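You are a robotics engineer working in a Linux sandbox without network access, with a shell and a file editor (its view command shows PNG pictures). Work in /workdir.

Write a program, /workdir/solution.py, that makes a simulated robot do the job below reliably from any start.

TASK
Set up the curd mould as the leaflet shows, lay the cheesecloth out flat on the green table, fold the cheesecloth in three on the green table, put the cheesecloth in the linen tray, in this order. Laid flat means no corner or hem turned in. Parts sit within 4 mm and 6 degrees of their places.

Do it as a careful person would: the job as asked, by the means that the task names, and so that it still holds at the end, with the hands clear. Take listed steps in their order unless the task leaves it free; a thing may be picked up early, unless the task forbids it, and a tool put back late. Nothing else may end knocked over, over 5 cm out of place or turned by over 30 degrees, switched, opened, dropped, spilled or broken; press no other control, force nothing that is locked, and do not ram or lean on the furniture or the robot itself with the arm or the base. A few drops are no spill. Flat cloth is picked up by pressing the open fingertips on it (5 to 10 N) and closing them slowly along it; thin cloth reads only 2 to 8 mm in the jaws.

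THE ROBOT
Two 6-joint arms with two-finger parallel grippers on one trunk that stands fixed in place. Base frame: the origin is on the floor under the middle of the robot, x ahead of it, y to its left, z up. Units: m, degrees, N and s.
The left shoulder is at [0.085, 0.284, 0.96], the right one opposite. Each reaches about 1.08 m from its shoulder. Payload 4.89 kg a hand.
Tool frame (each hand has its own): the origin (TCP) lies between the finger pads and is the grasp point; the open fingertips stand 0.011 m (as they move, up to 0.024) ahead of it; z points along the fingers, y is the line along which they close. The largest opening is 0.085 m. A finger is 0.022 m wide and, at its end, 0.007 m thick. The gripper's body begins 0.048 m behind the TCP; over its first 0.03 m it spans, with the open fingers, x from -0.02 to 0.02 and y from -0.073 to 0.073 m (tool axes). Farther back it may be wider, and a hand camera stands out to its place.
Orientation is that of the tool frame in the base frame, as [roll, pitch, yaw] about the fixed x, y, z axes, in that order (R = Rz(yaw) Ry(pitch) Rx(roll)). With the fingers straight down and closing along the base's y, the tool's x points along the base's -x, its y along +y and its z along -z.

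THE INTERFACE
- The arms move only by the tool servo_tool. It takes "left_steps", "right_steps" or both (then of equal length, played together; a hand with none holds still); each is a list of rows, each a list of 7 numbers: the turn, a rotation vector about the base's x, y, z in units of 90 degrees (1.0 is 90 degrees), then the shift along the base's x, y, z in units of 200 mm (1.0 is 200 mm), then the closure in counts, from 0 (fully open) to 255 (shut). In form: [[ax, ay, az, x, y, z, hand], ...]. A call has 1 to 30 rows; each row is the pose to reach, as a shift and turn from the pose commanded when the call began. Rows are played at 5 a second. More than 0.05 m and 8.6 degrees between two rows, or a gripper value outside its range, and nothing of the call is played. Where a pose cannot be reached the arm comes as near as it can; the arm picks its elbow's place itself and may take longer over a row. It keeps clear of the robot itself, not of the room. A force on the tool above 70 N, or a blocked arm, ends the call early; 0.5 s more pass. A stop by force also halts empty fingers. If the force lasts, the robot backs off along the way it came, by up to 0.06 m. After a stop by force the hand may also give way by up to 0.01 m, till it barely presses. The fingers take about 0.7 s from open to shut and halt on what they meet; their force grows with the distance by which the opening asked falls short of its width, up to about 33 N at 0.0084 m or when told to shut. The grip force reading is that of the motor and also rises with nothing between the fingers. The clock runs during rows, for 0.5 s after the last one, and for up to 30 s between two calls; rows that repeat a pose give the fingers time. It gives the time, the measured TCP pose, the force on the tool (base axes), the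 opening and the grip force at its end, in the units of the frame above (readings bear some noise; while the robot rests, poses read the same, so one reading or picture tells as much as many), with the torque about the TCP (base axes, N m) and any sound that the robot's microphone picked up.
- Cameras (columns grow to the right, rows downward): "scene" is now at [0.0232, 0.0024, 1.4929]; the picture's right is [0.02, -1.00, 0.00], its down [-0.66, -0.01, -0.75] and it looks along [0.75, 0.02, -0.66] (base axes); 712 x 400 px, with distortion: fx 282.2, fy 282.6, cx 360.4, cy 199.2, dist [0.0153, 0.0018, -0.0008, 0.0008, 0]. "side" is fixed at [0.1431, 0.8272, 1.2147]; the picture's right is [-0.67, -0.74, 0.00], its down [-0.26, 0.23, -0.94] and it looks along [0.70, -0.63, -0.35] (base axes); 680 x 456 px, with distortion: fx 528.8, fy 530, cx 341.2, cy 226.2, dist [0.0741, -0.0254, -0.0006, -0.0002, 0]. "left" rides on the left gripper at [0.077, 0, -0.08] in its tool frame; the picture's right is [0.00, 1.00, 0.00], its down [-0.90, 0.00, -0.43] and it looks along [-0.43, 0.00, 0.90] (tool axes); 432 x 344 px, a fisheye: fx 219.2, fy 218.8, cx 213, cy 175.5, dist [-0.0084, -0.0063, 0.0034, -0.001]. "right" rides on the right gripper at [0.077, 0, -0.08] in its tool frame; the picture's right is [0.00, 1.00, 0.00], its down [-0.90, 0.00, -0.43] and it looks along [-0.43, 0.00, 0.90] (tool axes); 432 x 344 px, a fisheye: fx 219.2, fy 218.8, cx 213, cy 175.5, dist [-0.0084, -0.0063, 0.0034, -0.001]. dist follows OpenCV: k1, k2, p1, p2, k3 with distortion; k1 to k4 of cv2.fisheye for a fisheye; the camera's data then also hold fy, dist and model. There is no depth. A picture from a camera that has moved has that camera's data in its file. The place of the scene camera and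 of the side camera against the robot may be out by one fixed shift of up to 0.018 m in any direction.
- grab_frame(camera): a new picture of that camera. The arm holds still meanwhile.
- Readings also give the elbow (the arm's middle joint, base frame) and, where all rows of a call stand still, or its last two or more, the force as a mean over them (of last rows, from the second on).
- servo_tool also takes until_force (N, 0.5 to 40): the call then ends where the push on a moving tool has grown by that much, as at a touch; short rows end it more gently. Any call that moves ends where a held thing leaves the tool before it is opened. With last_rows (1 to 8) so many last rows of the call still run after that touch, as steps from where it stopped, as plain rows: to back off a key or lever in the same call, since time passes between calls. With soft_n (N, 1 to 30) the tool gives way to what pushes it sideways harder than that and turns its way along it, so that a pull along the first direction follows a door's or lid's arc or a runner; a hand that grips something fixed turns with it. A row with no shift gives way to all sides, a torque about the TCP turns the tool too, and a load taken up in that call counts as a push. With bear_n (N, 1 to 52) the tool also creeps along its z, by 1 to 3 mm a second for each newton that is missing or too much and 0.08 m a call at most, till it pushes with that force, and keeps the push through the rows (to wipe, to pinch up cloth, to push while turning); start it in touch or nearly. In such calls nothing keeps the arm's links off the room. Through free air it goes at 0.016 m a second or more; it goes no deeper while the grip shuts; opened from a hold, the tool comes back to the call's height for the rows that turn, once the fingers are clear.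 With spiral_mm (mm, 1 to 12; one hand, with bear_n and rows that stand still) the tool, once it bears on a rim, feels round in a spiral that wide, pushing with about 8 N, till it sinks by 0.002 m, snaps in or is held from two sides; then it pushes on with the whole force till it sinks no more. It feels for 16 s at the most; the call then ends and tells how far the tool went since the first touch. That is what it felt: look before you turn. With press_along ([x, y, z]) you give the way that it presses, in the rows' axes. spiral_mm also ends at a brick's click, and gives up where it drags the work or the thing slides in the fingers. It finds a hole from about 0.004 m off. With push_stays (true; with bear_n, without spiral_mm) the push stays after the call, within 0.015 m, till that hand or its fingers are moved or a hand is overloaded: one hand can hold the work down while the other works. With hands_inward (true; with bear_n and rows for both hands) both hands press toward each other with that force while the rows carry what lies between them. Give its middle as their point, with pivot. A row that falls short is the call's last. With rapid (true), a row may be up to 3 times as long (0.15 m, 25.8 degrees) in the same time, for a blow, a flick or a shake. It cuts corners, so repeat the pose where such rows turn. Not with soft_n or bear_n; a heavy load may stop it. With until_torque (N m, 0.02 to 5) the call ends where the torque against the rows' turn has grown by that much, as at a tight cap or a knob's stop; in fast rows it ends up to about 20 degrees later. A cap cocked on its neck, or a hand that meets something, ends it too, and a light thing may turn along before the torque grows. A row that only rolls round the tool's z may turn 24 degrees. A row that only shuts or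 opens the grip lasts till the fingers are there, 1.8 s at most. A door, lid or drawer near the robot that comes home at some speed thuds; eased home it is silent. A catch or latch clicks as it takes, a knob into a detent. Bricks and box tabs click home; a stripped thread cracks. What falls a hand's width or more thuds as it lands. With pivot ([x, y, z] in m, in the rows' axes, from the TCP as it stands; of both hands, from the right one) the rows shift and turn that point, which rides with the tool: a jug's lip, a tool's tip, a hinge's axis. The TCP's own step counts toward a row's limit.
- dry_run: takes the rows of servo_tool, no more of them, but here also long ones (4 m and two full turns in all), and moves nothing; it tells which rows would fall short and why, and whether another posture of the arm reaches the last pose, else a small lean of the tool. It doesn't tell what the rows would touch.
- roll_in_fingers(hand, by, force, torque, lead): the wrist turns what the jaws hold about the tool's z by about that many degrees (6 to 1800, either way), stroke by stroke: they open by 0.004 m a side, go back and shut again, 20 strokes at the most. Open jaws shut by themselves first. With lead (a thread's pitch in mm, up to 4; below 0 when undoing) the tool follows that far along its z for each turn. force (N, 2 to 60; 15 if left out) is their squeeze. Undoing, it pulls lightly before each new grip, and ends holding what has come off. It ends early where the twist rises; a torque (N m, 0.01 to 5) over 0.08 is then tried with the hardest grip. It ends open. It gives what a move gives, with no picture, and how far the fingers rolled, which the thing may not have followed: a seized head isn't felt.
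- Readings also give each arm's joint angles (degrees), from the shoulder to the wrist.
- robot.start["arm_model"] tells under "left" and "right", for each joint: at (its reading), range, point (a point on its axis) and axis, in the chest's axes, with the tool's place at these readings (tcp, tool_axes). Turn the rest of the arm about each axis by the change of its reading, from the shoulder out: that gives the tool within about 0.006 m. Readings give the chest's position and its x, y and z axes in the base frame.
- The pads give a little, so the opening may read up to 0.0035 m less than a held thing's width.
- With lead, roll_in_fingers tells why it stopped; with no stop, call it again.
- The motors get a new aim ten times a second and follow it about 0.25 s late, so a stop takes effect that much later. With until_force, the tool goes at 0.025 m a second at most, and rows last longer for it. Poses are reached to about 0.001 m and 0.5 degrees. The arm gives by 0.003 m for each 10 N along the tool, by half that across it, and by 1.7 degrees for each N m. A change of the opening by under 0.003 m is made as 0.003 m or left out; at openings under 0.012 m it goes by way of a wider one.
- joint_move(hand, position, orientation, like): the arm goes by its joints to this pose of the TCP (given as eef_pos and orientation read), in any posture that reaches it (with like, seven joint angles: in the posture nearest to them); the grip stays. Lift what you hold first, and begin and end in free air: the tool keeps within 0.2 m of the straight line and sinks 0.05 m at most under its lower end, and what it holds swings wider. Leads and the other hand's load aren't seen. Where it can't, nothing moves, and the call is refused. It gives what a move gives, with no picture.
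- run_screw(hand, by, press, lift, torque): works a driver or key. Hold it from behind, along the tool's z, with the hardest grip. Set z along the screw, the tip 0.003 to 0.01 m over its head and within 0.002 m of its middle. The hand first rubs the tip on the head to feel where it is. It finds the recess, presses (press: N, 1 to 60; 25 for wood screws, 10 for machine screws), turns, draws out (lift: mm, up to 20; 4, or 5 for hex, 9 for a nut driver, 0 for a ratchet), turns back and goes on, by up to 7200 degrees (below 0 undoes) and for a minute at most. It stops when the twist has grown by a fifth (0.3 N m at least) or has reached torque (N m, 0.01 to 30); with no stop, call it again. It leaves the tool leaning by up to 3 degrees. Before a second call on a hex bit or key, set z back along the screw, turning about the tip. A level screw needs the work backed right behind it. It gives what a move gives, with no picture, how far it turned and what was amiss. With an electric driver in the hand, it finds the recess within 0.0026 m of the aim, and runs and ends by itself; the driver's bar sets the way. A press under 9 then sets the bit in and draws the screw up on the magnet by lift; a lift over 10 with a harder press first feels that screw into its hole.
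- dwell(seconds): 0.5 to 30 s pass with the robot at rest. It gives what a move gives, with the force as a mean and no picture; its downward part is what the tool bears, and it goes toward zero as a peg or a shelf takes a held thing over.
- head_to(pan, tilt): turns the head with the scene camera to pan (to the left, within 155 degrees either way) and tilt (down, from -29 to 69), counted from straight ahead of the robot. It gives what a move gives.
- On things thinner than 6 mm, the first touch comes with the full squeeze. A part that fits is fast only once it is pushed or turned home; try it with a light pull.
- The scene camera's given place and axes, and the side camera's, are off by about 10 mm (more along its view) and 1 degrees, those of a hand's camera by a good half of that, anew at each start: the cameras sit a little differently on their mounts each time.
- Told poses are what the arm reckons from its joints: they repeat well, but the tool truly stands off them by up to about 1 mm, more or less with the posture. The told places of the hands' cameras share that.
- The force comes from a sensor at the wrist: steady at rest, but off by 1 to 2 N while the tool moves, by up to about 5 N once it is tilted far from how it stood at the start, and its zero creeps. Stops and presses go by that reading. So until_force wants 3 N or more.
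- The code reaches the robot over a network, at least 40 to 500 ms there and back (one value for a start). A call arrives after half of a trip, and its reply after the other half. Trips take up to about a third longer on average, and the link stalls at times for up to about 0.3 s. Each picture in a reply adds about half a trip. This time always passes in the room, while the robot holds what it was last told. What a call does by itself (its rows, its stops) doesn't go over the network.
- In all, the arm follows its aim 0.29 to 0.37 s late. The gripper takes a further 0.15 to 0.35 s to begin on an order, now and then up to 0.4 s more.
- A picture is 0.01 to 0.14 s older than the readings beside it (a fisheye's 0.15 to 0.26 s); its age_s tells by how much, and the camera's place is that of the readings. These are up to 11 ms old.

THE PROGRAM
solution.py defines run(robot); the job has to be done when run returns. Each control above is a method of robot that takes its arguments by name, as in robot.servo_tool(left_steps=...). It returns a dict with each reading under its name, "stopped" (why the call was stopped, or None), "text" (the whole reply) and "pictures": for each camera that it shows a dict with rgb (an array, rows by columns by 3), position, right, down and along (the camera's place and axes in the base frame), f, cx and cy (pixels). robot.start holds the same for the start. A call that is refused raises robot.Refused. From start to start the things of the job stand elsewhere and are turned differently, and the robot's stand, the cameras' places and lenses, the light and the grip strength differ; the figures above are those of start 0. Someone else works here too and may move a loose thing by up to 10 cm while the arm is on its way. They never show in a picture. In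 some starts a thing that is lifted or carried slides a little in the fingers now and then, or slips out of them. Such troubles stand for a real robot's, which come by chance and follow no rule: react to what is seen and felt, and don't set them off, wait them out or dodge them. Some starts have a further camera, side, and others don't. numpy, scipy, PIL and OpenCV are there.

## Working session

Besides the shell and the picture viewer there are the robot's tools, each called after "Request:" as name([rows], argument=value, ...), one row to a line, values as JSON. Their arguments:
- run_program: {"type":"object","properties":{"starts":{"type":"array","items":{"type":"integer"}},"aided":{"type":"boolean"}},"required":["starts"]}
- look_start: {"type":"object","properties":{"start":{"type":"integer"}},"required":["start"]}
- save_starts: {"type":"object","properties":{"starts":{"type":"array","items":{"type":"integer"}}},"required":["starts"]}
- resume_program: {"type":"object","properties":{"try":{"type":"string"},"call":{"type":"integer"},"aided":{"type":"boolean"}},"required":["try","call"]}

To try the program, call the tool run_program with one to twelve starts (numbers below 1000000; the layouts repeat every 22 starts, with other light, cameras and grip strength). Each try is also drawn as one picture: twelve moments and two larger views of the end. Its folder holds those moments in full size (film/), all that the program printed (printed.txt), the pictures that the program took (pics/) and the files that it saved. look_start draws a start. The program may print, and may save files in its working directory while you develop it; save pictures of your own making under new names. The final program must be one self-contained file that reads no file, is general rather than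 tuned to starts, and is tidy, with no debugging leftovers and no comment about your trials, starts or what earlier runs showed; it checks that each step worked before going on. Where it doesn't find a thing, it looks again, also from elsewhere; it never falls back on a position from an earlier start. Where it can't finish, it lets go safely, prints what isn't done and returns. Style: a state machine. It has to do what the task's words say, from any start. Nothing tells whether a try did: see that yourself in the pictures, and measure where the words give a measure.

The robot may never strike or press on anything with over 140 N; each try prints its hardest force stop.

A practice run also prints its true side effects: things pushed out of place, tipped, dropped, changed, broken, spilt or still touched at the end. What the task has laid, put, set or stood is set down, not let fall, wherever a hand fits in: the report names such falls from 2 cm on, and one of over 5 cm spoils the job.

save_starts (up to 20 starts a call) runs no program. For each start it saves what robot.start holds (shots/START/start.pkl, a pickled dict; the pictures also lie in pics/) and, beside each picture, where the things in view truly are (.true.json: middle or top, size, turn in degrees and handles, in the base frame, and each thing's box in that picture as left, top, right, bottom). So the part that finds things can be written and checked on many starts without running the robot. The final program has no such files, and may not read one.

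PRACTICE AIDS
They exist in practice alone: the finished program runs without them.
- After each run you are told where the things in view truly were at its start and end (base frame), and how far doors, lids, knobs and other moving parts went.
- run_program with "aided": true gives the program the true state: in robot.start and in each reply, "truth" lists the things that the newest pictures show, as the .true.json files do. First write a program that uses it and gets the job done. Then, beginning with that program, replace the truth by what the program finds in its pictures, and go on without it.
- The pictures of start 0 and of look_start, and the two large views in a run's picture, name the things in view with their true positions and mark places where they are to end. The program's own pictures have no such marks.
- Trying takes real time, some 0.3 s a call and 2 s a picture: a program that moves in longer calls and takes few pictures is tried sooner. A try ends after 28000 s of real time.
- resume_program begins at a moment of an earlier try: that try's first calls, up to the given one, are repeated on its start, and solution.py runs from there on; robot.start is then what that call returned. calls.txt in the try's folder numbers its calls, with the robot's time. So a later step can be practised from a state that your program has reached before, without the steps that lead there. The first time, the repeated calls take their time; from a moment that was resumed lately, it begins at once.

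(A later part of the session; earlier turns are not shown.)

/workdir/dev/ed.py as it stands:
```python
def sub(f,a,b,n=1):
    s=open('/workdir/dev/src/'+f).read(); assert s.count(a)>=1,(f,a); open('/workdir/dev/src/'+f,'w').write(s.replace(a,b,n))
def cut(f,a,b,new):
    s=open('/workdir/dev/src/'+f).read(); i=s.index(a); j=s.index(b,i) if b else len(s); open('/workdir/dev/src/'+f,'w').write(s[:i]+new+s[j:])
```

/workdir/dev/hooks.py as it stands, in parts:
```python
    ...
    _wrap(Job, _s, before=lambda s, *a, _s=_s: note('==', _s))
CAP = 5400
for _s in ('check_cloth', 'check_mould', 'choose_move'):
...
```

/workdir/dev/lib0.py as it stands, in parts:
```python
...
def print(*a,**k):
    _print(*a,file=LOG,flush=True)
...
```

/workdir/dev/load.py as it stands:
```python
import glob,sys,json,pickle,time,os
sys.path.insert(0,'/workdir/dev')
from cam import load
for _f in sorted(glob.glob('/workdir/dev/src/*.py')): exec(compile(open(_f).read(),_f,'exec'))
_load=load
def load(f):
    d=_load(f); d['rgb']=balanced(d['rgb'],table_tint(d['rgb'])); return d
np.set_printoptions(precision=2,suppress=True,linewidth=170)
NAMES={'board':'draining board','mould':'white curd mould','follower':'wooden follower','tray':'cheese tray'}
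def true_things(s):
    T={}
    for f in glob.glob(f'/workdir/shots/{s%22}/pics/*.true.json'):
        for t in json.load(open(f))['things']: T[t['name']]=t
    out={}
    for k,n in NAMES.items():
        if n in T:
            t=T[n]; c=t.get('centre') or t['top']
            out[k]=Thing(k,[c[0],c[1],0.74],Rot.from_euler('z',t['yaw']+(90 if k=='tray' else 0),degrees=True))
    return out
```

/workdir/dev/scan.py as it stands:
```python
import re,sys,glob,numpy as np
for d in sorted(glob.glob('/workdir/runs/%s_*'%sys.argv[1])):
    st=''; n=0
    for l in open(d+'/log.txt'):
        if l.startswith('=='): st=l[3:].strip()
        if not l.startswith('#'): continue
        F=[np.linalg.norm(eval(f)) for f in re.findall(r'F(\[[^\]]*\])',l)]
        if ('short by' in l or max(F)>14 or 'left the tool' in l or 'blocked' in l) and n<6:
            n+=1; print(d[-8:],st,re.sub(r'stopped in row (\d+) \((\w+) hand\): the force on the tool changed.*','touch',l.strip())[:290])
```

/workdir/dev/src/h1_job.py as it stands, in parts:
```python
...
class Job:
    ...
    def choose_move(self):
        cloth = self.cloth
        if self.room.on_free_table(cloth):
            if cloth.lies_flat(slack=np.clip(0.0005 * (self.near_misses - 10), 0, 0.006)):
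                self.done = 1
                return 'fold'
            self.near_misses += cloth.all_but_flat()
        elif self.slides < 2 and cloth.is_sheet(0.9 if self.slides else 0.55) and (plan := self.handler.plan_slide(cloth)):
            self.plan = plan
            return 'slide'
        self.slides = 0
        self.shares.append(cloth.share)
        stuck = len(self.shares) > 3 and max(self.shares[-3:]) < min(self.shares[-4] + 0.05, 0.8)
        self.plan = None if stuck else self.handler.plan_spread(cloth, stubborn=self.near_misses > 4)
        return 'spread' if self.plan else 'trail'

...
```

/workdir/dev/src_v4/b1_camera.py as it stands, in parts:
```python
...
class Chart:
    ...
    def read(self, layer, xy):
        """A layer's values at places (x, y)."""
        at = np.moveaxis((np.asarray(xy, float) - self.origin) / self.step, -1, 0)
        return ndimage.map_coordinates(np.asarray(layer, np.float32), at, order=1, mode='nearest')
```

View /workdir/v/a.png

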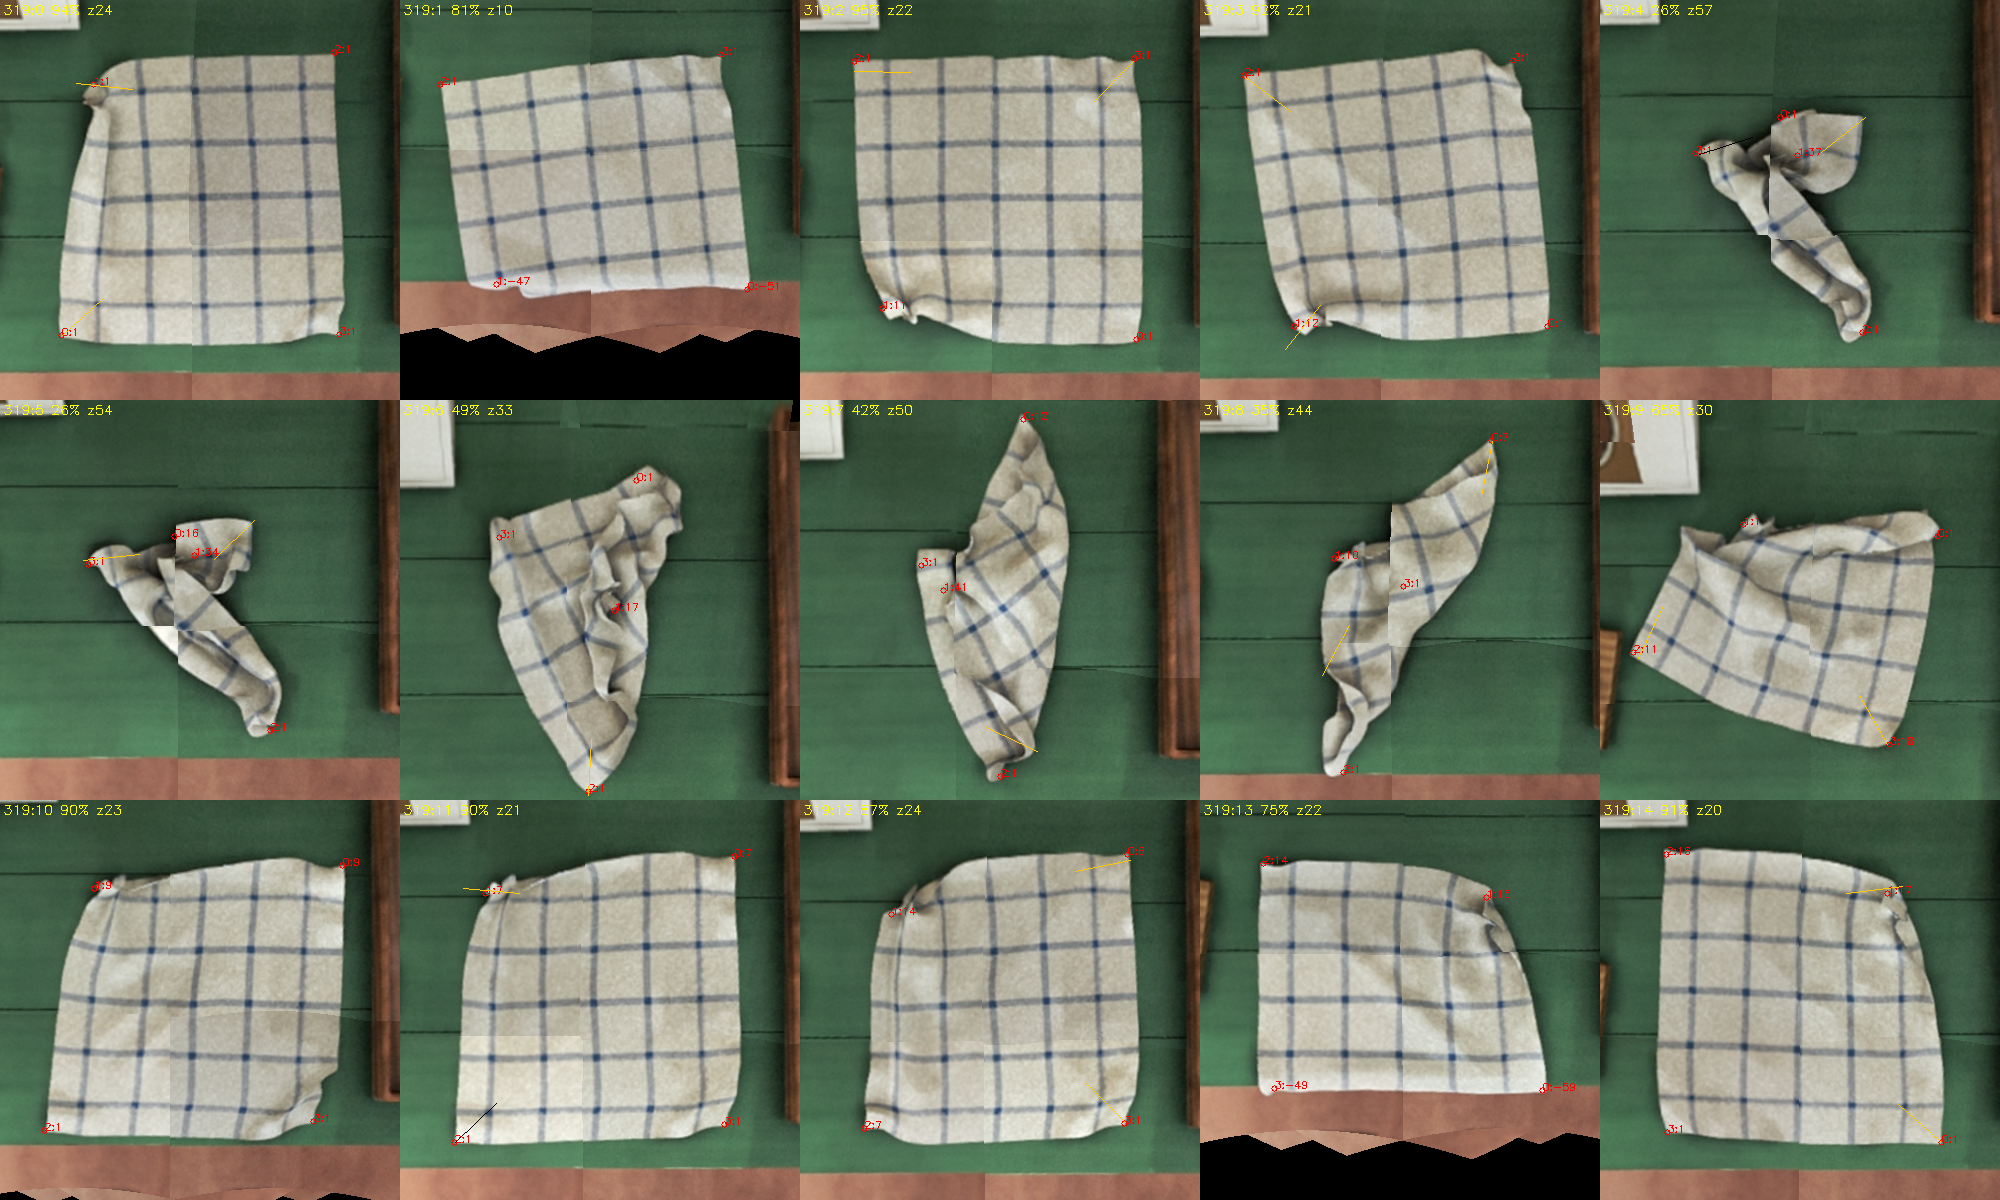

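```bash
cd /workdir; python - <<'E'
import glob,re,collections
C=collections.Counter(); ex=[]
for f in sorted(glob.glob('runs/0[345]*/log.txt')):
    L=open(f).read().split('\n')
    state=None
    for i,l in enumerate(L):
        if l.startswith('== '): state=l[3:]
        if l.startswith('   PINCH') and i>0:
            held=re.match(r"   PINCH \[(.*?)\]",l)[1]
            prev=[x for x in L[i-3:i] if x.startswith('#')]
            if not prev: continue
            gs=re.findall(r'([LR]) \[.*?\] F\[.*?\] w([\d.]+) g(\d+)',prev[-1])
            if not all(('left' if h=='L' else 'right') in held for h,_,_ in gs): continue
            rest=[]
            for x in L[i+1:]:
                if x.startswith('== '): rest.append(x); break
                rest.append(x)
            for h,w,g in gs:
                name='left' if h=='L' else 'right'
                lost=any('left the tool' in x and name+' hand' in x and re.search(h+r' \[[^\]]*\] F\[[^\]]*\] w0\.000',x) for x in rest)
                nxt=[re.search(h+r' \[[^\]]*\] F\[[^\]]*\] w([\d.]+) g(\d+)',x) for x in rest if x.startswith('#')]
                g2=int(nxt[0][2]) if nxt and nxt[0] else -1
                C[(state,min(int(g)//5*5,20),lost)]+=1
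                if int(g)<12: ex.append((f[5:17],state,w,g,g2,lost))
for k in sorted(C): print(k,C[k])
print(ex[:80])
E
```

```text
Traceback (most recent call last):
  File "<stdin>", line 25, in <module>
TypeError: '<' not supported between instances of 'NoneType' and 'str'
```

```bash
cd /workdir; cat > dev/t_grip.py <<'E'
import glob,re,collections
C=collections.Counter(); ex=[]
for f in sorted(glob.glob('runs/0[345]*/log.txt')):
    L=open(f).read().split('\n')
    state='-'
    for i,l in enumerate(L):
        if l.startswith('== '): state=l[3:]
        if l.startswith('   PINCH') and i>0:
            held=re.match(r"   PINCH \[(.*?)\]",l)[1]
            prev=[x for x in L[i-3:i] if x.startswith('#')]
            if not prev: continue
            gs=re.findall(r'([LR]) \[.*?\] F\[.*?\] w([\d.]+) g(\d+)',prev[-1])
            if not all(('left' if h=='L' else 'right') in held for h,_,_ in gs): continue
            rest=[]
            for x in L[i+1:]:
                if x.startswith('== '): rest.append(x); break
                rest.append(x)
            for h,w,g in gs:
                name='left' if h=='L' else 'right'
                lost=any('left the tool' in x and name+' hand' in x and re.search(h+r' \[[^\]]*\] F\[[^\]]*\] w0\.000',x) for x in rest)
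                nxt=[re.search(h+r' \[[^\]]*\] F\[[^\]]*\] w([\d.]+) g(\d+)',x) for x in rest if x.startswith('#')]
                g2=int(nxt[0][2]) if nxt and nxt[0] else -1
                C[(state,min(int(g)//5*5,20),lost)]+=1
                if int(g)<12 or lost: ex.append((f[5:17],state,w,g,g2,lost))
for k in sorted(C): print(k,C[k])
for e in ex[:90]: print(*e)
E
python dev/t_grip.py
```

```text
('-', 5, False) 2
('-', 10, False) 1
('-', 20, False) 3
('check_fold', 5, False) 3
('check_fold', 10, False) 2
('check_fold', 15, False) 1
('check_fold', 20, False) 10
('fold', 0, False) 2
('fold', 5, False) 3
('fold', 10, False) 2
('fold', 15, False) 8
('fold', 20, False) 59
('spread', 0, False) 100
('spread', 0, True) 2
('spread', 5, False) 236
('spread', 10, False) 107
('spread', 10, True) 1
('spread', 15, False) 50
('spread', 20, False) 626
('stow', 0, False) 1
('stow', 5, False) 9
('stow', 10, False) 8
('stow', 15, False) 7
('stow', 20, False) 39
('trail', 0, False) 6
('trail', 5, False) 13
('trail', 10, False) 10
('trail', 15, False) 4
('trail', 20, False) 54
034_start44/ spread 0.0031 8 8 False
034_start44/ check_fold 0.0037 9 8 False
034_start44/ check_fold 0.0037 6 7 False
034_start44/ spread 0.0024 8 8 False
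034_start44/ spread 0.0031 8 8 False
034_start44/ spread 0.0020 9 9 False
034_start44/ spread 0.0027 5 6 False
034_start44/ spread 0.0020 7 7 False
034_start44/ spread 0.0024 6 5 False
034_start44/ spread 0.0024 7 7 False
034_start44/ spread 0.0020 5 6 False
034_start44/ spread 0.0020 7 7 False
034_start44/ spread 0.0020 5 5 False
034_start45/ spread 0.0023 8 8 False
034_start45/ spread 0.0047 8 7 False
034_start45/ trail 0.0036 7 7 False
034_start45/ spread 0.0036 10 9 False
034_start45/ spread 0.0023 4 4 False
034_start45/ spread 0.0023 9 9 False
034_start45/ spread 0.0029 6 6 False
034_start45/ spread 0.0029 6 6 False
034_start45/ spread 0.0023 7 7 False
034_start45/ spread 0.0029 4 5 False
034_start45/ spread 0.0021 8 8 False
034_start45/ spread 0.0029 7 7 False
034_start46/ spread 0.0028 5 5 False
034_start46/ spread 0.0035 4 4 False
034_start46/ spread 0.0049 7 7 False
034_start46/ spread 0.0028 5 5 False
034_start46/ spread 0.0032 10 9 False
034_start46/ spread 0.0028 4 4 False
034_start46/ spread 0.0028 9 9 False
034_start46/ spread 0.0021 7 7 False
034_start46/ spread 0.0028 4 4 False
034_start46/ spread 0.0024 5 5 False
034_start46/ spread 0.0028 5 5 False
034_start46/ spread 0.0021 10 10 False
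034_start46/ spread 0.0024 5 4 False
034_start46/ spread 0.0024 8 8 False
034_start46/ spread 0.0028 4 4 False
034_start47/ trail 0.0032 5 4 False
034_start47/ spread 0.0024 5 6 False
034_start47/ spread 0.0024 7 7 False
034_start47/ spread 0.0019 10 10 False
034_start47/ spread 0.0027 9 9 False
034_start47/ spread 0.0024 7 6 False
034_start47/ spread 0.0019 11 11 False
034_start47/ spread 0.0024 5 5 False
034_start47/ spread 0.0019 9 8 False
034_start47/ spread 0.0024 6 6 False
034_start47/ spread 0.0024 6 5 False
034_start47/ spread 0.0019 6 6 False
034_start47/ spread 0.0024 7 7 False
034_start47/ spread 0.0019 9 9 False
034_start47/ spread 0.0019 4 4 False
034_start47/ spread 0.0019 11 11 False
034_start47/ spread 0.0019 4 4 False
034_start47/ spread 0.0019 6 6 False
034_start47/ spread 0.0024 6 6 False
034_start47/ spread 0.0019 6 6 False
034_start47/ spread 0.0024 5 6 False
034_start51/ spread 0.0024 8 8 False
034_start51/ spread 0.0024 9 9 False
034_start51/ trail 0.0015 9 9 False
034_start51/ spread 0.0060 7 7 False
034_start51/ spread 0.0027 10 9 False
034_start51/ trail 0.0027 11 12 False
034_start51/ spread 0.0032 9 26 False
034_start51/ spread 0.0041 8 7 False
034_start51/ spread 0.0044 5 6 False
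034_start51/ spread 0.0020 10 8 False
034_start51/ spread 0.0024 6 7 False
034_start51/ spread 0.0024 10 10 False
034_start51/ spread 0.0027 4 5 False
034_start51/ spread 0.0027 11 12 False
034_start51/ spread 0.0024 3 4 False
034_start52/ spread 0.0023 6 6 False
034_start52/ spread 0.0023 9 8 False
034_start52/ spread 0.0021 6 7 False
034_start52/ spread 0.0023 11 10 False
034_start52/ spread 0.0021 8 8 False
034_start52/ spread 0.0027 6 6 False
034_start52/ spread 0.0023 7 8 False
034_start52/ spread 0.0027 9 9 False
034_start52/ trail 0.0027 7 7 False
034_start52/ spread 0.0063 5 5 False
034_start52/ trail 0.0023 11 11 False
034_start52/ trail 0.0032 10 11 False
034_start54/ spread 0.0027 6 6 False
034_start54/ spread 0.0020 8 8 False
```

```bash
cd /workdir; python - <<'E'
exec(open('/workdir/dev/ed.py').read())
sub('h1_job.py','stubborn=self.near_misses > 4','stubborn=self.near_misses > 8')
E
sed -i 's/^CAP = 5400/CAP = 4500/' dev/hooks.py; python dev/build.py
```

```text
(no output)
```

Request:
run_program(starts=[320,321,322,323,324,325,326,327,328,329,330,331], aided=false)

```text
start 320: the program ran to its end; ended at 382 s after 209 calls; force stops 0; side effects: none; picture: runs/052_start320/film.png
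truly, at the start (base frame, m): draining board middle [0.868, 0.191, 0.753], turned 169.0 degrees; white curd mould middle [0.681, 0.229, 0.769], turned -74.0 degrees; wooden follower middle [0.771, 0.368, 0.762], turned -155.0 degrees; cheesecloth middle [0.822, -0.112, 0.758], its own corners [[0.761, -0.142, 0.741], [0.81, -0.218, 0.741], [0.831, -0.026, 0.761], [0.809, -0.027, 0.741]], 22% lying open; green table top [0.875, -0.1, 0.74], turned -90.0 degrees; cheese tray top [0.825, -0.45, 0.746], turned -90.0 degrees; linen tray middle [0.825, -0.45, 0.755], turned -90.0 degrees
truly, at the end (base frame, m): draining board middle [0.868, 0.191, 0.753], turned 169.0 degrees; white curd mould middle [0.868, 0.192, 0.787], turned -74.0 degrees; wooden follower middle [0.867, 0.191, 0.818], turned -156.0 degrees; cheesecloth middle [0.813, -0.402, 0.756], its own corners [[0.659, -0.37, 0.76], [0.671, -0.453, 0.75], [0.975, -0.422, 0.747], [0.955, -0.358, 0.751]], 30% lying open; green table top [0.875, -0.1, 0.74], turned -90.0 degrees; cheese tray top [0.825, -0.45, 0.746], turned -90.0 degrees; linen tray middle [0.825, -0.45, 0.755], turned -90.0 degrees
m+ in f- f+ in 20 [x+ x+] E 62 [x+ x+] N 88n8f0 [x+ x+] E 95 [x+ x+] O 80 > 98 [+ +] F 32(103x326) [+ +] S 29(101x329) | done 3 real 1038

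start 321: the program ran to its end; ended at 169 s after 97 calls; force stops 0; side effects: yd cheese cloth is still touched; picture: runs/052_start321/film.png
truly, at the start (base frame, m): draining board middle [0.794, 0.133, 0.753], turned -101.0 degrees; white curd mould middle [0.809, 0.364, 0.769], turned -175.0 degrees; wooden follower middle [0.688, 0.355, 0.762], turned -35.0 degrees; cheesecloth middle [0.89, -0.047, 0.767], its own corners [[0.836, -0.02, 0.741], [0.879, -0.123, 0.741], [0.845, -0.081, 0.786], [0.883, 0.05, 0.741]], 19% lying open; green table top [0.875, -0.1, 0.74], turned -90.0 degrees; cheese tray top [0.825, -0.45, 0.746], turned -90.0 degrees; linen tray middle [0.825, -0.45, 0.755], turned -90.0 degrees
truly, at the end (base frame, m): draining board middle [0.794, 0.133, 0.753], turned -101.0 degrees; white curd mould middle [0.794, 0.134, 0.787], turned -177.0 degrees; wooden follower middle [0.794, 0.134, 0.818], turned -34.0 degrees; cheesecloth middle [0.758, -0.158, 1.112], its own corners [[0.714, -0.168, 0.993], [0.751, -0.215, 1.118], [0.744, -0.226, 1.114], [0.808, -0.062, 1.088]], 13% lying open; green table top [0.875, -0.1, 0.74], turned -90.0 degrees; cheese tray top [0.825, -0.45, 0.746], turned -90.0 degrees
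m+ in f+ in 19 [x+] T 14 [x+ x+] EXC AttributeError("'NoneType' object has no attribute 'tcp'") | done 0 real 495

start 322: the program ran to its end; ended at 1633 s after 785 calls; force stops 0; side effects: none; picture: runs/052_start322/film.png
truly, at the start (base frame, m): draining board middle [0.721, 0.244, 0.753], turned 109.0 degrees; white curd mould middle [0.881, 0.366, 0.769], turned 167.0 degrees; wooden follower middle [0.658, 0.414, 0.762], turned 109.0 degrees; cheesecloth middle [0.857, 0.0, 0.759], its own corners [[0.801, -0.007, 0.741], [0.882, -0.084, 0.741], [0.875, 0.108, 0.746], [0.814, 0.073, 0.741]], 23% lying open; green table top [0.875, 0.0, 0.74], turned -90.0 degrees; cheese tray top [0.825, -0.35, 0.746], turned -90.0 degrees; linen tray middle [0.825, -0.35, 0.755], turned -90.0 degrees
truly, at the end (base frame, m): draining board middle [0.721, 0.244, 0.753], turned 109.0 degrees; white curd mould middle [0.721, 0.244, 0.787], turned 170.0 degrees; wooden follower middle [0.721, 0.244, 0.818], turned 108.0 degrees; cheesecloth middle [0.685, 0.001, 0.751], its own corners [[0.858, -0.073, 0.741], [0.587, -0.11, 0.741], [0.641, 0.036, 0.768], [0.733, 0.057, 0.748]], 53% lying open; green table top [0.875, 0.0, 0.74], turned -90.0 degrees; cheese tray top [0.825, -0.35, 0.746], turned -90.0 degrees; linen tray middle [0.825, -0.35, 0.755], turned -90.0 degrees
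Not done: the cheesecloth laid flat
Not done: the cheesecloth folded in three
Not done: the cheesecloth in the tray
m+ in f+ in 21 [x+ x+] E 45 [x+ x+] N 73 [x+ x+] O 78 > 96n14 [x+ x+] E 95f2 [x+ x+] O 76 > 99 [+ +] F 34(119x340) [x+] T 26 [x+ x+] E 42 [x+ x+] N 67 > 76 [x+ x+] O 77 > 96n1 [x+ x+] O 84 > 98f0n9 [x+ x+] O 78 > 98f1 [x+ x+] O 81 > 98n2 [x+ x+] E 93f18f17n5 [x+ x+] O 81 > 99n1 [x+ x+] O 80 > 100 [+ +] F 37(120x320) [+ +] S 25(98x317) [x+] T 33 [x+ x+] E 42 [x+ x+] E 28 [x+] T 47 [x+ x+] E 54 [x+ x+] N 68 > 78 [x+ x+] O 70 > 86 [x+ x+] O 69 > 88n9f9f27n2 [x+ x+] fail* T 37 [x+ x+] E 33 [x+ x+] N TIMECAP | done 0 real 4645

start 323: the program ran to its end; ended at 522 s after 257 calls; force stops 0; side effects: none; picture: runs/052_start323/film.png
truly, at the start (base frame, m): draining board middle [0.806, 0.179, 0.753], turned -15.0 degrees; white curd mould middle [0.856, 0.431, 0.769], turned 173.0 degrees; wooden follower middle [0.707, 0.385, 0.762], turned -94.0 degrees; cheesecloth middle [0.842, -0.088, 0.764], its own corners [[0.789, -0.104, 0.741], [0.857, -0.169, 0.744], [0.784, -0.119, 0.77], [0.845, 0.001, 0.741]], 20% lying open; green table top [0.875, -0.05, 0.74], turned -90.0 degrees; cheese tray top [0.825, -0.4, 0.746], turned -90.0 degrees; leaflet middle [1.045, 0.343, 0.873], turned -88.0 degrees; linen tray middle [0.825, -0.4, 0.755], turned -90.0 degrees
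truly, at the end (base frame, m): draining board middle [0.806, 0.179, 0.753], turned -15.0 degrees; white curd mould middle [0.805, 0.179, 0.787], turned 174.0 degrees; wooden follower middle [0.806, 0.179, 0.818], turned -94.0 degrees; cheesecloth middle [0.815, -0.381, 0.754], its own corners [[0.971, -0.426, 0.747], [0.668, -0.416, 0.747], [0.658, -0.337, 0.751], [0.954, -0.35, 0.748]], 31% lying open; green table top [0.875, -0.05, 0.74], turned -90.0 degrees; cheese tray top [0.825, -0.4, 0.746], turned -90.0 degrees; linen tray middle [0.825, -0.4, 0.755], turned -90.0 degrees
m+ in f+ in 19 [x+ x+] fail T 26 [x+ x+] E 47 [x+ x+] N 66 > 79 [x+ x+] O 67 > 94 [x+ x+] O 81 > 99 [+ +] F 35(119x330) [+ +] S 31(102x324) | done 3 real 1439

start 324: the program ran to its end; ended at 601 s after 310 calls; force stops 0; side effects: none; picture: runs/052_start324/film.png
truly, at the start (base frame, m): draining board middle [0.841, 0.338, 0.753], turned 3.0 degrees; white curd mould middle [0.839, 0.562, 0.769], turned -177.0 degrees; wooden follower middle [0.673, 0.376, 0.762], turned -171.0 degrees; cheesecloth middle [0.765, 0.104, 0.765], its own corners [[0.706, 0.093, 0.741], [0.773, 0.017, 0.748], [0.717, 0.082, 0.784], [0.783, 0.181, 0.741]], 19% lying open; green table top [0.875, 0.1, 0.74], turned -90.0 degrees; cheese tray top [0.825, -0.25, 0.746], turned -90.0 degrees; linen tray middle [0.825, -0.25, 0.755], turned -90.0 degrees
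truly, at the end (base frame, m): draining board middle [0.841, 0.338, 0.753], turned 3.0 degrees; white curd mould middle [0.842, 0.338, 0.787], turned -177.0 degrees; wooden follower middle [0.842, 0.339, 0.818], turned -171.0 degrees; cheesecloth middle [0.81, -0.235, 0.753], its own corners [[0.973, -0.277, 0.747], [0.663, -0.298, 0.747], [0.651, -0.203, 0.756], [0.938, -0.201, 0.783]], 35% lying open; green table top [0.875, 0.1, 0.74], turned -90.0 degrees; cheese tray top [0.825, -0.25, 0.746], turned -90.0 degrees; linen tray middle [0.825, -0.25, 0.755], turned -90.0 degrees
m+ in f+ in 17 [x+ x-] 17 [x+] T 19 [x+ x+] E 51 [x+ x+] E 38 [x+ x+] N 57 > 65 [x+ x+] N 80 > 92n0f3n1 [x+ x+] E 94f9f15 [x+ x+] O 78 > 99 [+ +] F 39(127x326) [+ +] S 35(120x327) | done 3 real 1729

start 325: the program ran to its end; ended at 1657 s after 737 calls; force stops 0; side effects: none; picture: runs/052_start325/film.png
truly, at the start (base frame, m): draining board middle [0.798, 0.134, 0.753], turned -90.0 degrees; white curd mould middle [0.865, 0.333, 0.769], turned -95.0 degrees; wooden follower middle [0.74, 0.416, 0.762], turned 6.0 degrees; cheesecloth middle [0.833, -0.132, 0.764], its own corners [[0.779, -0.15, 0.741], [0.848, -0.217, 0.742], [0.791, -0.166, 0.78], [0.823, -0.036, 0.741]], 20% lying open; green table top [0.875, -0.1, 0.74], turned -90.0 degrees; cheese tray top [0.825, -0.45, 0.746], turned -90.0 degrees; leaflet middle [1.04, 0.282, 0.873], turned -90.0 degrees; linen tray middle [0.825, -0.45, 0.755], turned -90.0 degrees
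truly, at the end (base frame, m): draining board middle [0.798, 0.134, 0.753], turned -90.0 degrees; white curd mould middle [0.797, 0.133, 0.787], turned -94.0 degrees; wooden follower middle [0.797, 0.135, 0.818], turned 6.0 degrees; cheesecloth middle [0.881, -0.098, 0.75], its own corners [[0.881, -0.133, 0.742], [0.903, -0.265, 0.751], [0.925, -0.011, 0.741], [0.798, 0.066, 0.744]], 34% lying open; green table top [0.875, -0.1, 0.74], turned -90.0 degrees; cheese tray top [0.825, -0.45, 0.746], turned -90.0 degrees; linen tray middle [0.825, -0.45, 0.755], turned -90.0 degrees
Not done: the cheesecloth laid flat
Not done: the cheesecloth folded in three
Not done: the cheesecloth in the tray
m+ in f+ in 20 [x+ x+] fail T 29 [x+ x+] E 57 [x+ x+] N 87 > 95n8 [x+ x+] E 95f3f15n0 [x+ x+] O 78 > 99 [+ +] F 38(124x318) [+ +] S 32(132x315) [x+] T 25 [x+ x+] E 55 [x+ x+] N 73 > 74 [x+ x+] O 70 > 88n5f4 [x+ x+] O 75 > 96n24 [x+ x+] O 85 > 99f0 [x+ x+] O 79 > 99n0 [x+ x+] E 95n1f15f4 [x+ x+] O 79 > 99n1 [x+ x+] E 97n0f8 [x+ x+] O 79 > 99n1 [x+ x+] O 82 > 99f1 [x+ x+] O 80 > 99n2 [x+ x-] 93n11f27n3 [x+ x+] E* 82 [x+ x+] O 60 > 99f1 [+ +] F 36(127x321) [+ +] S 38(151x309) [x+] T 37 [x+ x+] E TIMECAP | done 0 real 4533

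start 326: the program ran to its end; ended at 732 s after 353 calls; force stops 0; side effects: none; picture: runs/052_start326/film.png
truly, at the start (base frame, m): draining board middle [0.783, 0.132, 0.753], turned 96.0 degrees; white curd mould middle [0.869, 0.338, 0.769], turned -97.0 degrees; wooden follower middle [0.742, 0.317, 0.762], turned -46.0 degrees; cheesecloth middle [0.873, -0.1, 0.764], its own corners [[0.84, -0.074, 0.741], [0.857, -0.18, 0.742], [0.776, -0.09, 0.741], [0.924, 0.001, 0.741]], 20% lying open; green table top [0.875, -0.05, 0.74], turned -90.0 degrees; cheese tray top [0.825, -0.4, 0.746], turned -90.0 degrees; linen tray middle [0.825, -0.4, 0.755], turned -90.0 degrees
truly, at the end (base frame, m): draining board middle [0.783, 0.132, 0.753], turned 96.0 degrees; white curd mould middle [0.782, 0.133, 0.787], turned -96.0 degrees; wooden follower middle [0.782, 0.134, 0.818], turned -46.0 degrees; cheesecloth middle [0.816, -0.384, 0.752], its own corners [[0.659, -0.415, 0.747], [0.948, -0.407, 0.747], [0.969, -0.409, 0.765], [0.673, -0.411, 0.764]], 30% lying open; green table top [0.875, -0.05, 0.74], turned -90.0 degrees; cheese tray top [0.825, -0.4, 0.746], turned -90.0 degrees; linen tray middle [0.825, -0.4, 0.755], turned -90.0 degrees
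m+ in f+ in 18 [x+ x+] fail T 32 [x+ x+] E 37 [x+] T 43 [x+ x+] E 65 > 67 [x+ x+] O 63 > 93n3f11 > 95n1f13 [x+ x+] E 92n7f12f36 > 90n11f11f35 [x+ x+] O 78 > 100f2 [x+ x+] O 79 > 101 [+ +] F 34(109x322) [+ +] S 29(97x325) | done 3 real 1849

start 327: the program ran to its end; ended at 427 s after 215 calls; force stops 0; side effects: none; picture: runs/052_start327/film.png
truly, at the start (base frame, m): draining board middle [0.834, 0.163, 0.753], turned -82.0 degrees; white curd mould middle [0.824, 0.439, 0.769], turned 77.0 degrees; wooden follower middle [0.683, 0.345, 0.762], turned 118.0 degrees; cheesecloth middle [0.818, -0.101, 0.764], its own corners [[0.765, -0.089, 0.741], [0.817, -0.182, 0.741], [0.765, -0.113, 0.775], [0.819, -0.005, 0.741]], 17% lying open; cheese tray top [0.825, -0.45, 0.746], turned -90.0 degrees; linen tray middle [0.825, -0.45, 0.755], turned -90.0 degrees
truly, at the end (base frame, m): draining board middle [0.834, 0.163, 0.753], turned -82.0 degrees; white curd mould middle [0.834, 0.163, 0.787], turned 79.0 degrees; wooden follower middle [0.835, 0.162, 0.818], turned 118.0 degrees; cheesecloth middle [0.811, -0.401, 0.752], its own corners [[0.97, -0.354, 0.769], [0.957, -0.447, 0.747], [0.646, -0.442, 0.747], [0.666, -0.355, 0.766]], 34% lying open; green table top [0.875, -0.1, 0.74], turned -90.0 degrees; cheese tray top [0.825, -0.45, 0.746], turned -90.0 degrees; linen tray middle [0.825, -0.45, 0.755], turned -90.0 degrees
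m+ in f+ in 16 [x+ x+] N 18 [x+ x+] E 50 [x+ x+] N 91n7 > 94n2 [x+ x+] O 76 > 97 [+ +] F 32(102x326) [+ +] S 34(108x333) | done 3 real 1176

start 328: the program ran to its end; ended at 675 s after 357 calls; force stops 0; side effects: none; picture: runs/052_start328/film.png
truly, at the start (base frame, m): draining board middle [0.726, 0.187, 0.753], turned -171.0 degrees; white curd mould middle [0.86, 0.367, 0.769], turned -90.0 degrees; wooden follower middle [0.732, 0.429, 0.762], turned 89.0 degrees; cheesecloth middle [0.802, -0.056, 0.761], its own corners [[0.757, -0.042, 0.75], [0.839, -0.132, 0.741], [0.767, 0.016, 0.769], [0.749, 0.016, 0.741]], 20% lying open; green table top [0.875, 0.0, 0.74], turned -90.0 degrees; cheese tray top [0.825, -0.35, 0.746], turned -90.0 degrees
truly, at the end (base frame, m): draining board middle [0.726, 0.187, 0.753], turned -171.0 degrees; white curd mould middle [0.725, 0.187, 0.787], turned -92.0 degrees; wooden follower middle [0.724, 0.187, 0.818], turned 89.0 degrees; cheesecloth middle [0.813, -0.332, 0.754], its own corners [[0.657, -0.373, 0.747], [0.966, -0.381, 0.747], [0.964, -0.289, 0.748], [0.665, -0.3, 0.747]], 29% lying open; green table top [0.875, 0.0, 0.74], turned -90.0 degrees; cheese tray top [0.825, -0.35, 0.746], turned -90.0 degrees; linen tray middle [0.825, -0.35, 0.755], turned -90.0 degrees
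m+ in f+ in 17 [x+] T 28 [x+] T 29 [x+] T 24 [x+] T 21 [x+ x+] E 21 [x+ x+] E 33 [x+ x+] N 87f20n2 > 90f24 [x+ x+] E 91f33 > 78 [x+ x+] O 79 > 98f11 [x+ x+] O 75 > 100 [+ +] F 32(108x325) [+ +] S 28(100x313) | done 3 real 2019

start 329: the program ran to its end; ended at 386 s after 195 calls; force stops 0; side effects: none; picture: runs/052_start329/film.png
truly, at the start (base frame, m): draining board middle [0.741, 0.491, 0.753], turned 3.0 degrees; white curd mould middle [0.877, 0.466, 0.769], turned -92.0 degrees; wooden follower middle [0.837, 0.285, 0.762], turned 59.0 degrees; cheesecloth middle [0.854, 0.06, 0.765], its own corners [[0.814, 0.05, 0.743], [0.869, -0.024, 0.741], [0.8, 0.028, 0.748], [0.834, 0.157, 0.741]], 18% lying open; cheese tray top [0.825, -0.3, 0.746], turned -90.0 degrees
truly, at the end (base frame, m): draining board middle [0.741, 0.491, 0.753], turned 3.0 degrees; white curd mould middle [0.741, 0.491, 0.787], turned -94.0 degrees; wooden follower middle [0.74, 0.491, 0.818], turned 59.0 degrees; cheesecloth middle [0.813, -0.281, 0.751], its own corners [[0.652, -0.316, 0.747], [0.963, -0.32, 0.747], [0.973, -0.308, 0.754], [0.667, -0.294, 0.772]], 32% lying open; green table top [0.875, 0.05, 0.74], turned -90.0 degrees; cheese tray top [0.825, -0.3, 0.746], turned -90.0 degrees; linen tray middle [0.825, -0.3, 0.755], turned -90.0 degrees
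m+ in f+ in 16 [x+ x+] E 57 [x+ x+] N 70 > 77 [x+ x+] O 75 > 98 [+ +] F 35(112x325) [+ +] S 32(105x328) | done 3 real 1020

start 330: the program ran to its end; ended at 558 s after 260 calls; force stops 0; side effects: none; picture: runs/052_start330/film.png
truly, at the start (base frame, m): draining board middle [0.731, 0.243, 0.753], turned 31.0 degrees; white curd mould middle [0.887, 0.454, 0.769], turned -78.0 degrees; wooden follower middle [0.749, 0.444, 0.762], turned -129.0 degrees; cheesecloth middle [0.844, 0.016, 0.759], its own corners [[0.807, -0.012, 0.741], [0.858, -0.083, 0.742], [0.817, 0.095, 0.758], [0.823, 0.095, 0.741]], 19% lying open; green table top [0.875, 0.05, 0.74], turned -90.0 degrees; cheese tray top [0.825, -0.3, 0.746], turned -90.0 degrees; linen tray middle [0.825, -0.3, 0.755], turned -90.0 degrees
truly, at the end (base frame, m): draining board middle [0.731, 0.243, 0.753], turned 31.0 degrees; white curd mould middle [0.732, 0.243, 0.787], turned -80.0 degrees; wooden follower middle [0.733, 0.242, 0.818], turned -130.0 degrees; cheesecloth middle [0.81, -0.278, 0.751], its own corners [[0.655, -0.244, 0.761], [0.664, -0.328, 0.748], [0.966, -0.334, 0.747], [0.956, -0.228, 0.75]], 35% lying open; green table top [0.875, 0.05, 0.74], turned -90.0 degrees; cheese tray top [0.825, -0.3, 0.746], turned -90.0 degrees; linen tray middle [0.825, -0.3, 0.755], turned -90.0 degrees
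m+ in f- f+ in 17 [x+ x+] E 67 [x+ x+] O 80 > 97f1 [x+ x+] O 75 > 99f1 [x+ x+] E 91f0f19 [x+ x+] O 80 > 99 [+ +] F 32(103x327) [+ +] S 35(121x321) | done 3 real 1354

start 331: the program ran to its end; ended at 753 s after 375 calls; force stops 0; side effects: none; picture: runs/052_start331/film.png
truly, at the start (base frame, m): draining board middle [0.782, 0.137, 0.753], turned 11.0 degrees; white curd mould middle [0.85, 0.415, 0.769], turned -65.0 degrees; wooden follower middle [0.67, 0.398, 0.762], turned -133.0 degrees; cheesecloth middle [0.842, -0.098, 0.765], its own corners [[0.838, -0.041, 0.744], [0.825, -0.167, 0.742], [0.78, -0.096, 0.745], [0.864, -0.019, 0.741]], 17% lying open; cheese tray top [0.825, -0.45, 0.746], turned -90.0 degrees; linen tray middle [0.825, -0.45, 0.755], turned -90.0 degrees
truly, at the end (base frame, m): draining board middle [0.782, 0.137, 0.753], turned 11.0 degrees; white curd mould middle [0.782, 0.136, 0.787], turned -65.0 degrees; wooden follower middle [0.783, 0.136, 0.818], turned -132.0 degrees; cheesecloth middle [0.809, -0.413, 0.752], its own corners [[0.974, -0.37, 0.758], [0.96, -0.444, 0.747], [0.649, -0.46, 0.747], [0.668, -0.38, 0.748]], 35% lying open; green table top [0.875, -0.1, 0.74], turned -90.0 degrees; cheese tray top [0.825, -0.45, 0.746], turned -90.0 degrees; linen tray middle [0.825, -0.45, 0.755], turned -90.0 degrees
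m+ in f+ in 15 [x+ x+] fail T 31 [x+ x+] N 34 [x+] T 23 [x+ x+] E 36 [x+ x+] N 71 > 78 [x+ x+] O 73 > 92f3n0 [x+ x+] O 78 > 100f1 [x+ x+] E 94f9f17 [x+ x+] O 77 > 100f1 [x+ x+] O 80 > 100 [+ +] F 36(122x326) [+ +] S 34(113x330) | done 3 real 2047
```

```bash
cd /workdir; tail -30 runs/052_start321/log.txt | cut -c1-240; for s in 322 325; do grep -n -E "== (fold|stow|check_tray|check_fold)|LOOK" runs/052_start$s/log.txt | grep -A1 -E "== check_(fold|tray)" | grep LOOK | cut -c1-120; done; cat dev/ends.py; python dev/scan.py 052 | tail -30
```

```text
  File "solution.py", line 1559, in run
    state = getattr(self, state)()
  File "solution.py", line 1602, in g
    r = f(s, *a, **k)
  File "solution.py", line 1493, in spread
    elif not self.handler.spread(yaws, lay, tension):
             ~~~~~~~~~~~~~~~~~~~^^^^^^^^^^^^^^^^^^^^
  File "solution.py", line 1602, in g
    r = f(s, *a, **k)
  File "solution.py", line 1289, in spread
    legs = [kept_apart({hand: self.laying(hand, x, half, height, yaws[hand]) for hand in HANDS})
            ~~~~~~~~~~^^^^^^^^^^^^^^^^^^^^^^^^^^^^^^^^^^^^^^^^^^^^^^^^^^^^^^^^^^^^^^^^^^^^^^^^^^
  File "solution.py", line 417, in kept_apart
    if gap_between(leaned) > 0.014:
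       ~~~~~~~~~~~^^^^^^^^
  File "solution.py", line 403, in gap_between
    (a, radius_a), (b, radius_b) = (arm_balls(hand, poses[hand]) for hand in HANDS)
    ^^^^^^^^^^^^^^^^^^^^^^^^^^^^
  File "solution.py", line 403, in <genexpr>
    (a, radius_a), (b, radius_b) = (arm_balls(hand, poses[hand]) for hand in HANDS)
                                    ~~~~~~~~~^^^^^^^^^^^^^^^^^^^
  File "solution.py", line 391, in arm_balls
    last, middle, first, plane = wrist_joints(hand, pose)
                                 ~~~~~~~~~~~~^^^^^^^^^^^^
  File "solution.py", line 364, in wrist_joints
    last = pose.tcp - 0.242 * pose.along
           ^^^^^^^^
AttributeError: 'NoneType' object has no attribute 'tcp'

SUM m+ in f+ in 19 [x+] T 14 [x+ x+] EXC AttributeError("'NoneType' object has no attribute 'tcp'")
205:   LOOK 8 243_left.png area 0.34 [0.119 0.34 ] fill 0.85 flat False [174 161 158 174] folded False None (0.91,-0.16 
499:   LOOK 26 570_left.png area 0.37 [0.12  0.321] fill 0.97 flat False [161 161 163 166] folded True None (0.60,-0.06 
519:   LOOK 27 593_right.png area 0.25 [0.317 0.099] fill 0.81 flat False [161 155 152 153] folded False None (0.96,-0.3
210:   LOOK 8 251_left.png area 0.38 [0.318 0.124] fill 0.95 flat False [163 157 163 163] folded True None (0.91,-0.15 h
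229:   LOOK 9 274_right.png area 0.32 [0.132 0.316] fill 0.76 flat False [153 141 165 152] folded False None (0.97,-0.45
662:   LOOK 36 746_left.png area 0.36 [0.322 0.128] fill 0.88 flat False [160 155 161 172] folded True None (0.61,-0.28 
681:   LOOK 37 767_right.png area 0.38 [0.151 0.31 ] fill 0.81 flat False [156 161 150 122] folded False None (0.67,-0.4
"""ends.py RUNNO : last flat, folded and in-tray looks of each start"""
import sys
a=sys.argv[1:]; sys.argv=['x']; __name__='lib'
exec(open('/workdir/dev/looks.py').read())
T=[]
for d in sorted(glob.glob('/workdir/runs/%s_*'%a[0])):
    r=os.path.basename(d)
    if len(a)>1 and r.split('start')[1] not in a[1:]: continue
    if 'done 3' not in open(d+'/printed.txt').read(): continue
    n=nlooks(r); row=[]
    for k,w in ((n-3,1),(n-2,0.5),(n-1,0.62)):
        im=tile(r,k,330,0.21); m=int(330*(1-w)/2); im=im[:,m:330-m].copy()
        if w<1: cv2.putText(im,r.split('start')[1],(3,14),0,0.45,(0,255,255))
        row.append(im)
    T.append(np.hstack(row))
montage(T,2 if len(T)<9 else 3)
start324 spread #78 t=135 r=265 n4  L [0.7512, 0.1571, 0.7847] F[0.9, -0.2, -0.1] w0.0028 g21 R [0.7539, 0.029, 0.7838] F[0.5, -0.6, -0.7] w0.0000 g18 stopped in row 4 (right hand): the held thing left the tool; the commanded pose is now the measured one
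start324 fold #275 t=530 r=1533 n4  L [0.8825, 0.129, 0.7823] F[-0.7, -0.3, 0.0] w0.0020 g22 R [0.6224, 0.1186, 0.7823] F[0.2, 0.2, -0.3] w0.0020 g21 stopped in row 4 (left hand): the held thing left the tool; the commanded pose is now the measured one
start325 fold #205 t=452 r=1213 n4  L [0.63, -0.0796, 0.7836] F[0.0, -0.4, 0.0] w0.0020 g22 R [0.892, -0.0722, 0.7826] F[-0.2, -0.3, -0.6] w0.0020 g22 stopped in row 4 (right hand): the held thing left the tool; the commanded pose is now the measured one
start325 spread #611 t=1356 r=3591 n4  L [0.864, -0.0306, 0.7851] F[0.3, -1.6, -1.1] w0.0020 g23 R [0.6247, -0.0483, 0.7874] F[0.1, -1.2, -0.5] w0.0000 g18 stopped in row 4 (right hand): the held thing left the tool; the commanded pose is now the measured one
start328 stow #342 t=639 r=1915 n12 bear_n L [0.6255, -0.1508, 0.7727] F[3.0, -2.5, 15.3] w0.0064 g36 R [0.9047, -0.1484, 0.7668] F[-1.2, 2.2, 9.5] w0.0080 g10
```

```bash
cd /workdir; python dev/ends.py 052; cp v/a.png v/b.png; python dev/looks.py 052_start322:7,8,25,26,27 052_start325:7,8,9 052_start325:35,36,37 380 5
```

```text
(no output)
```

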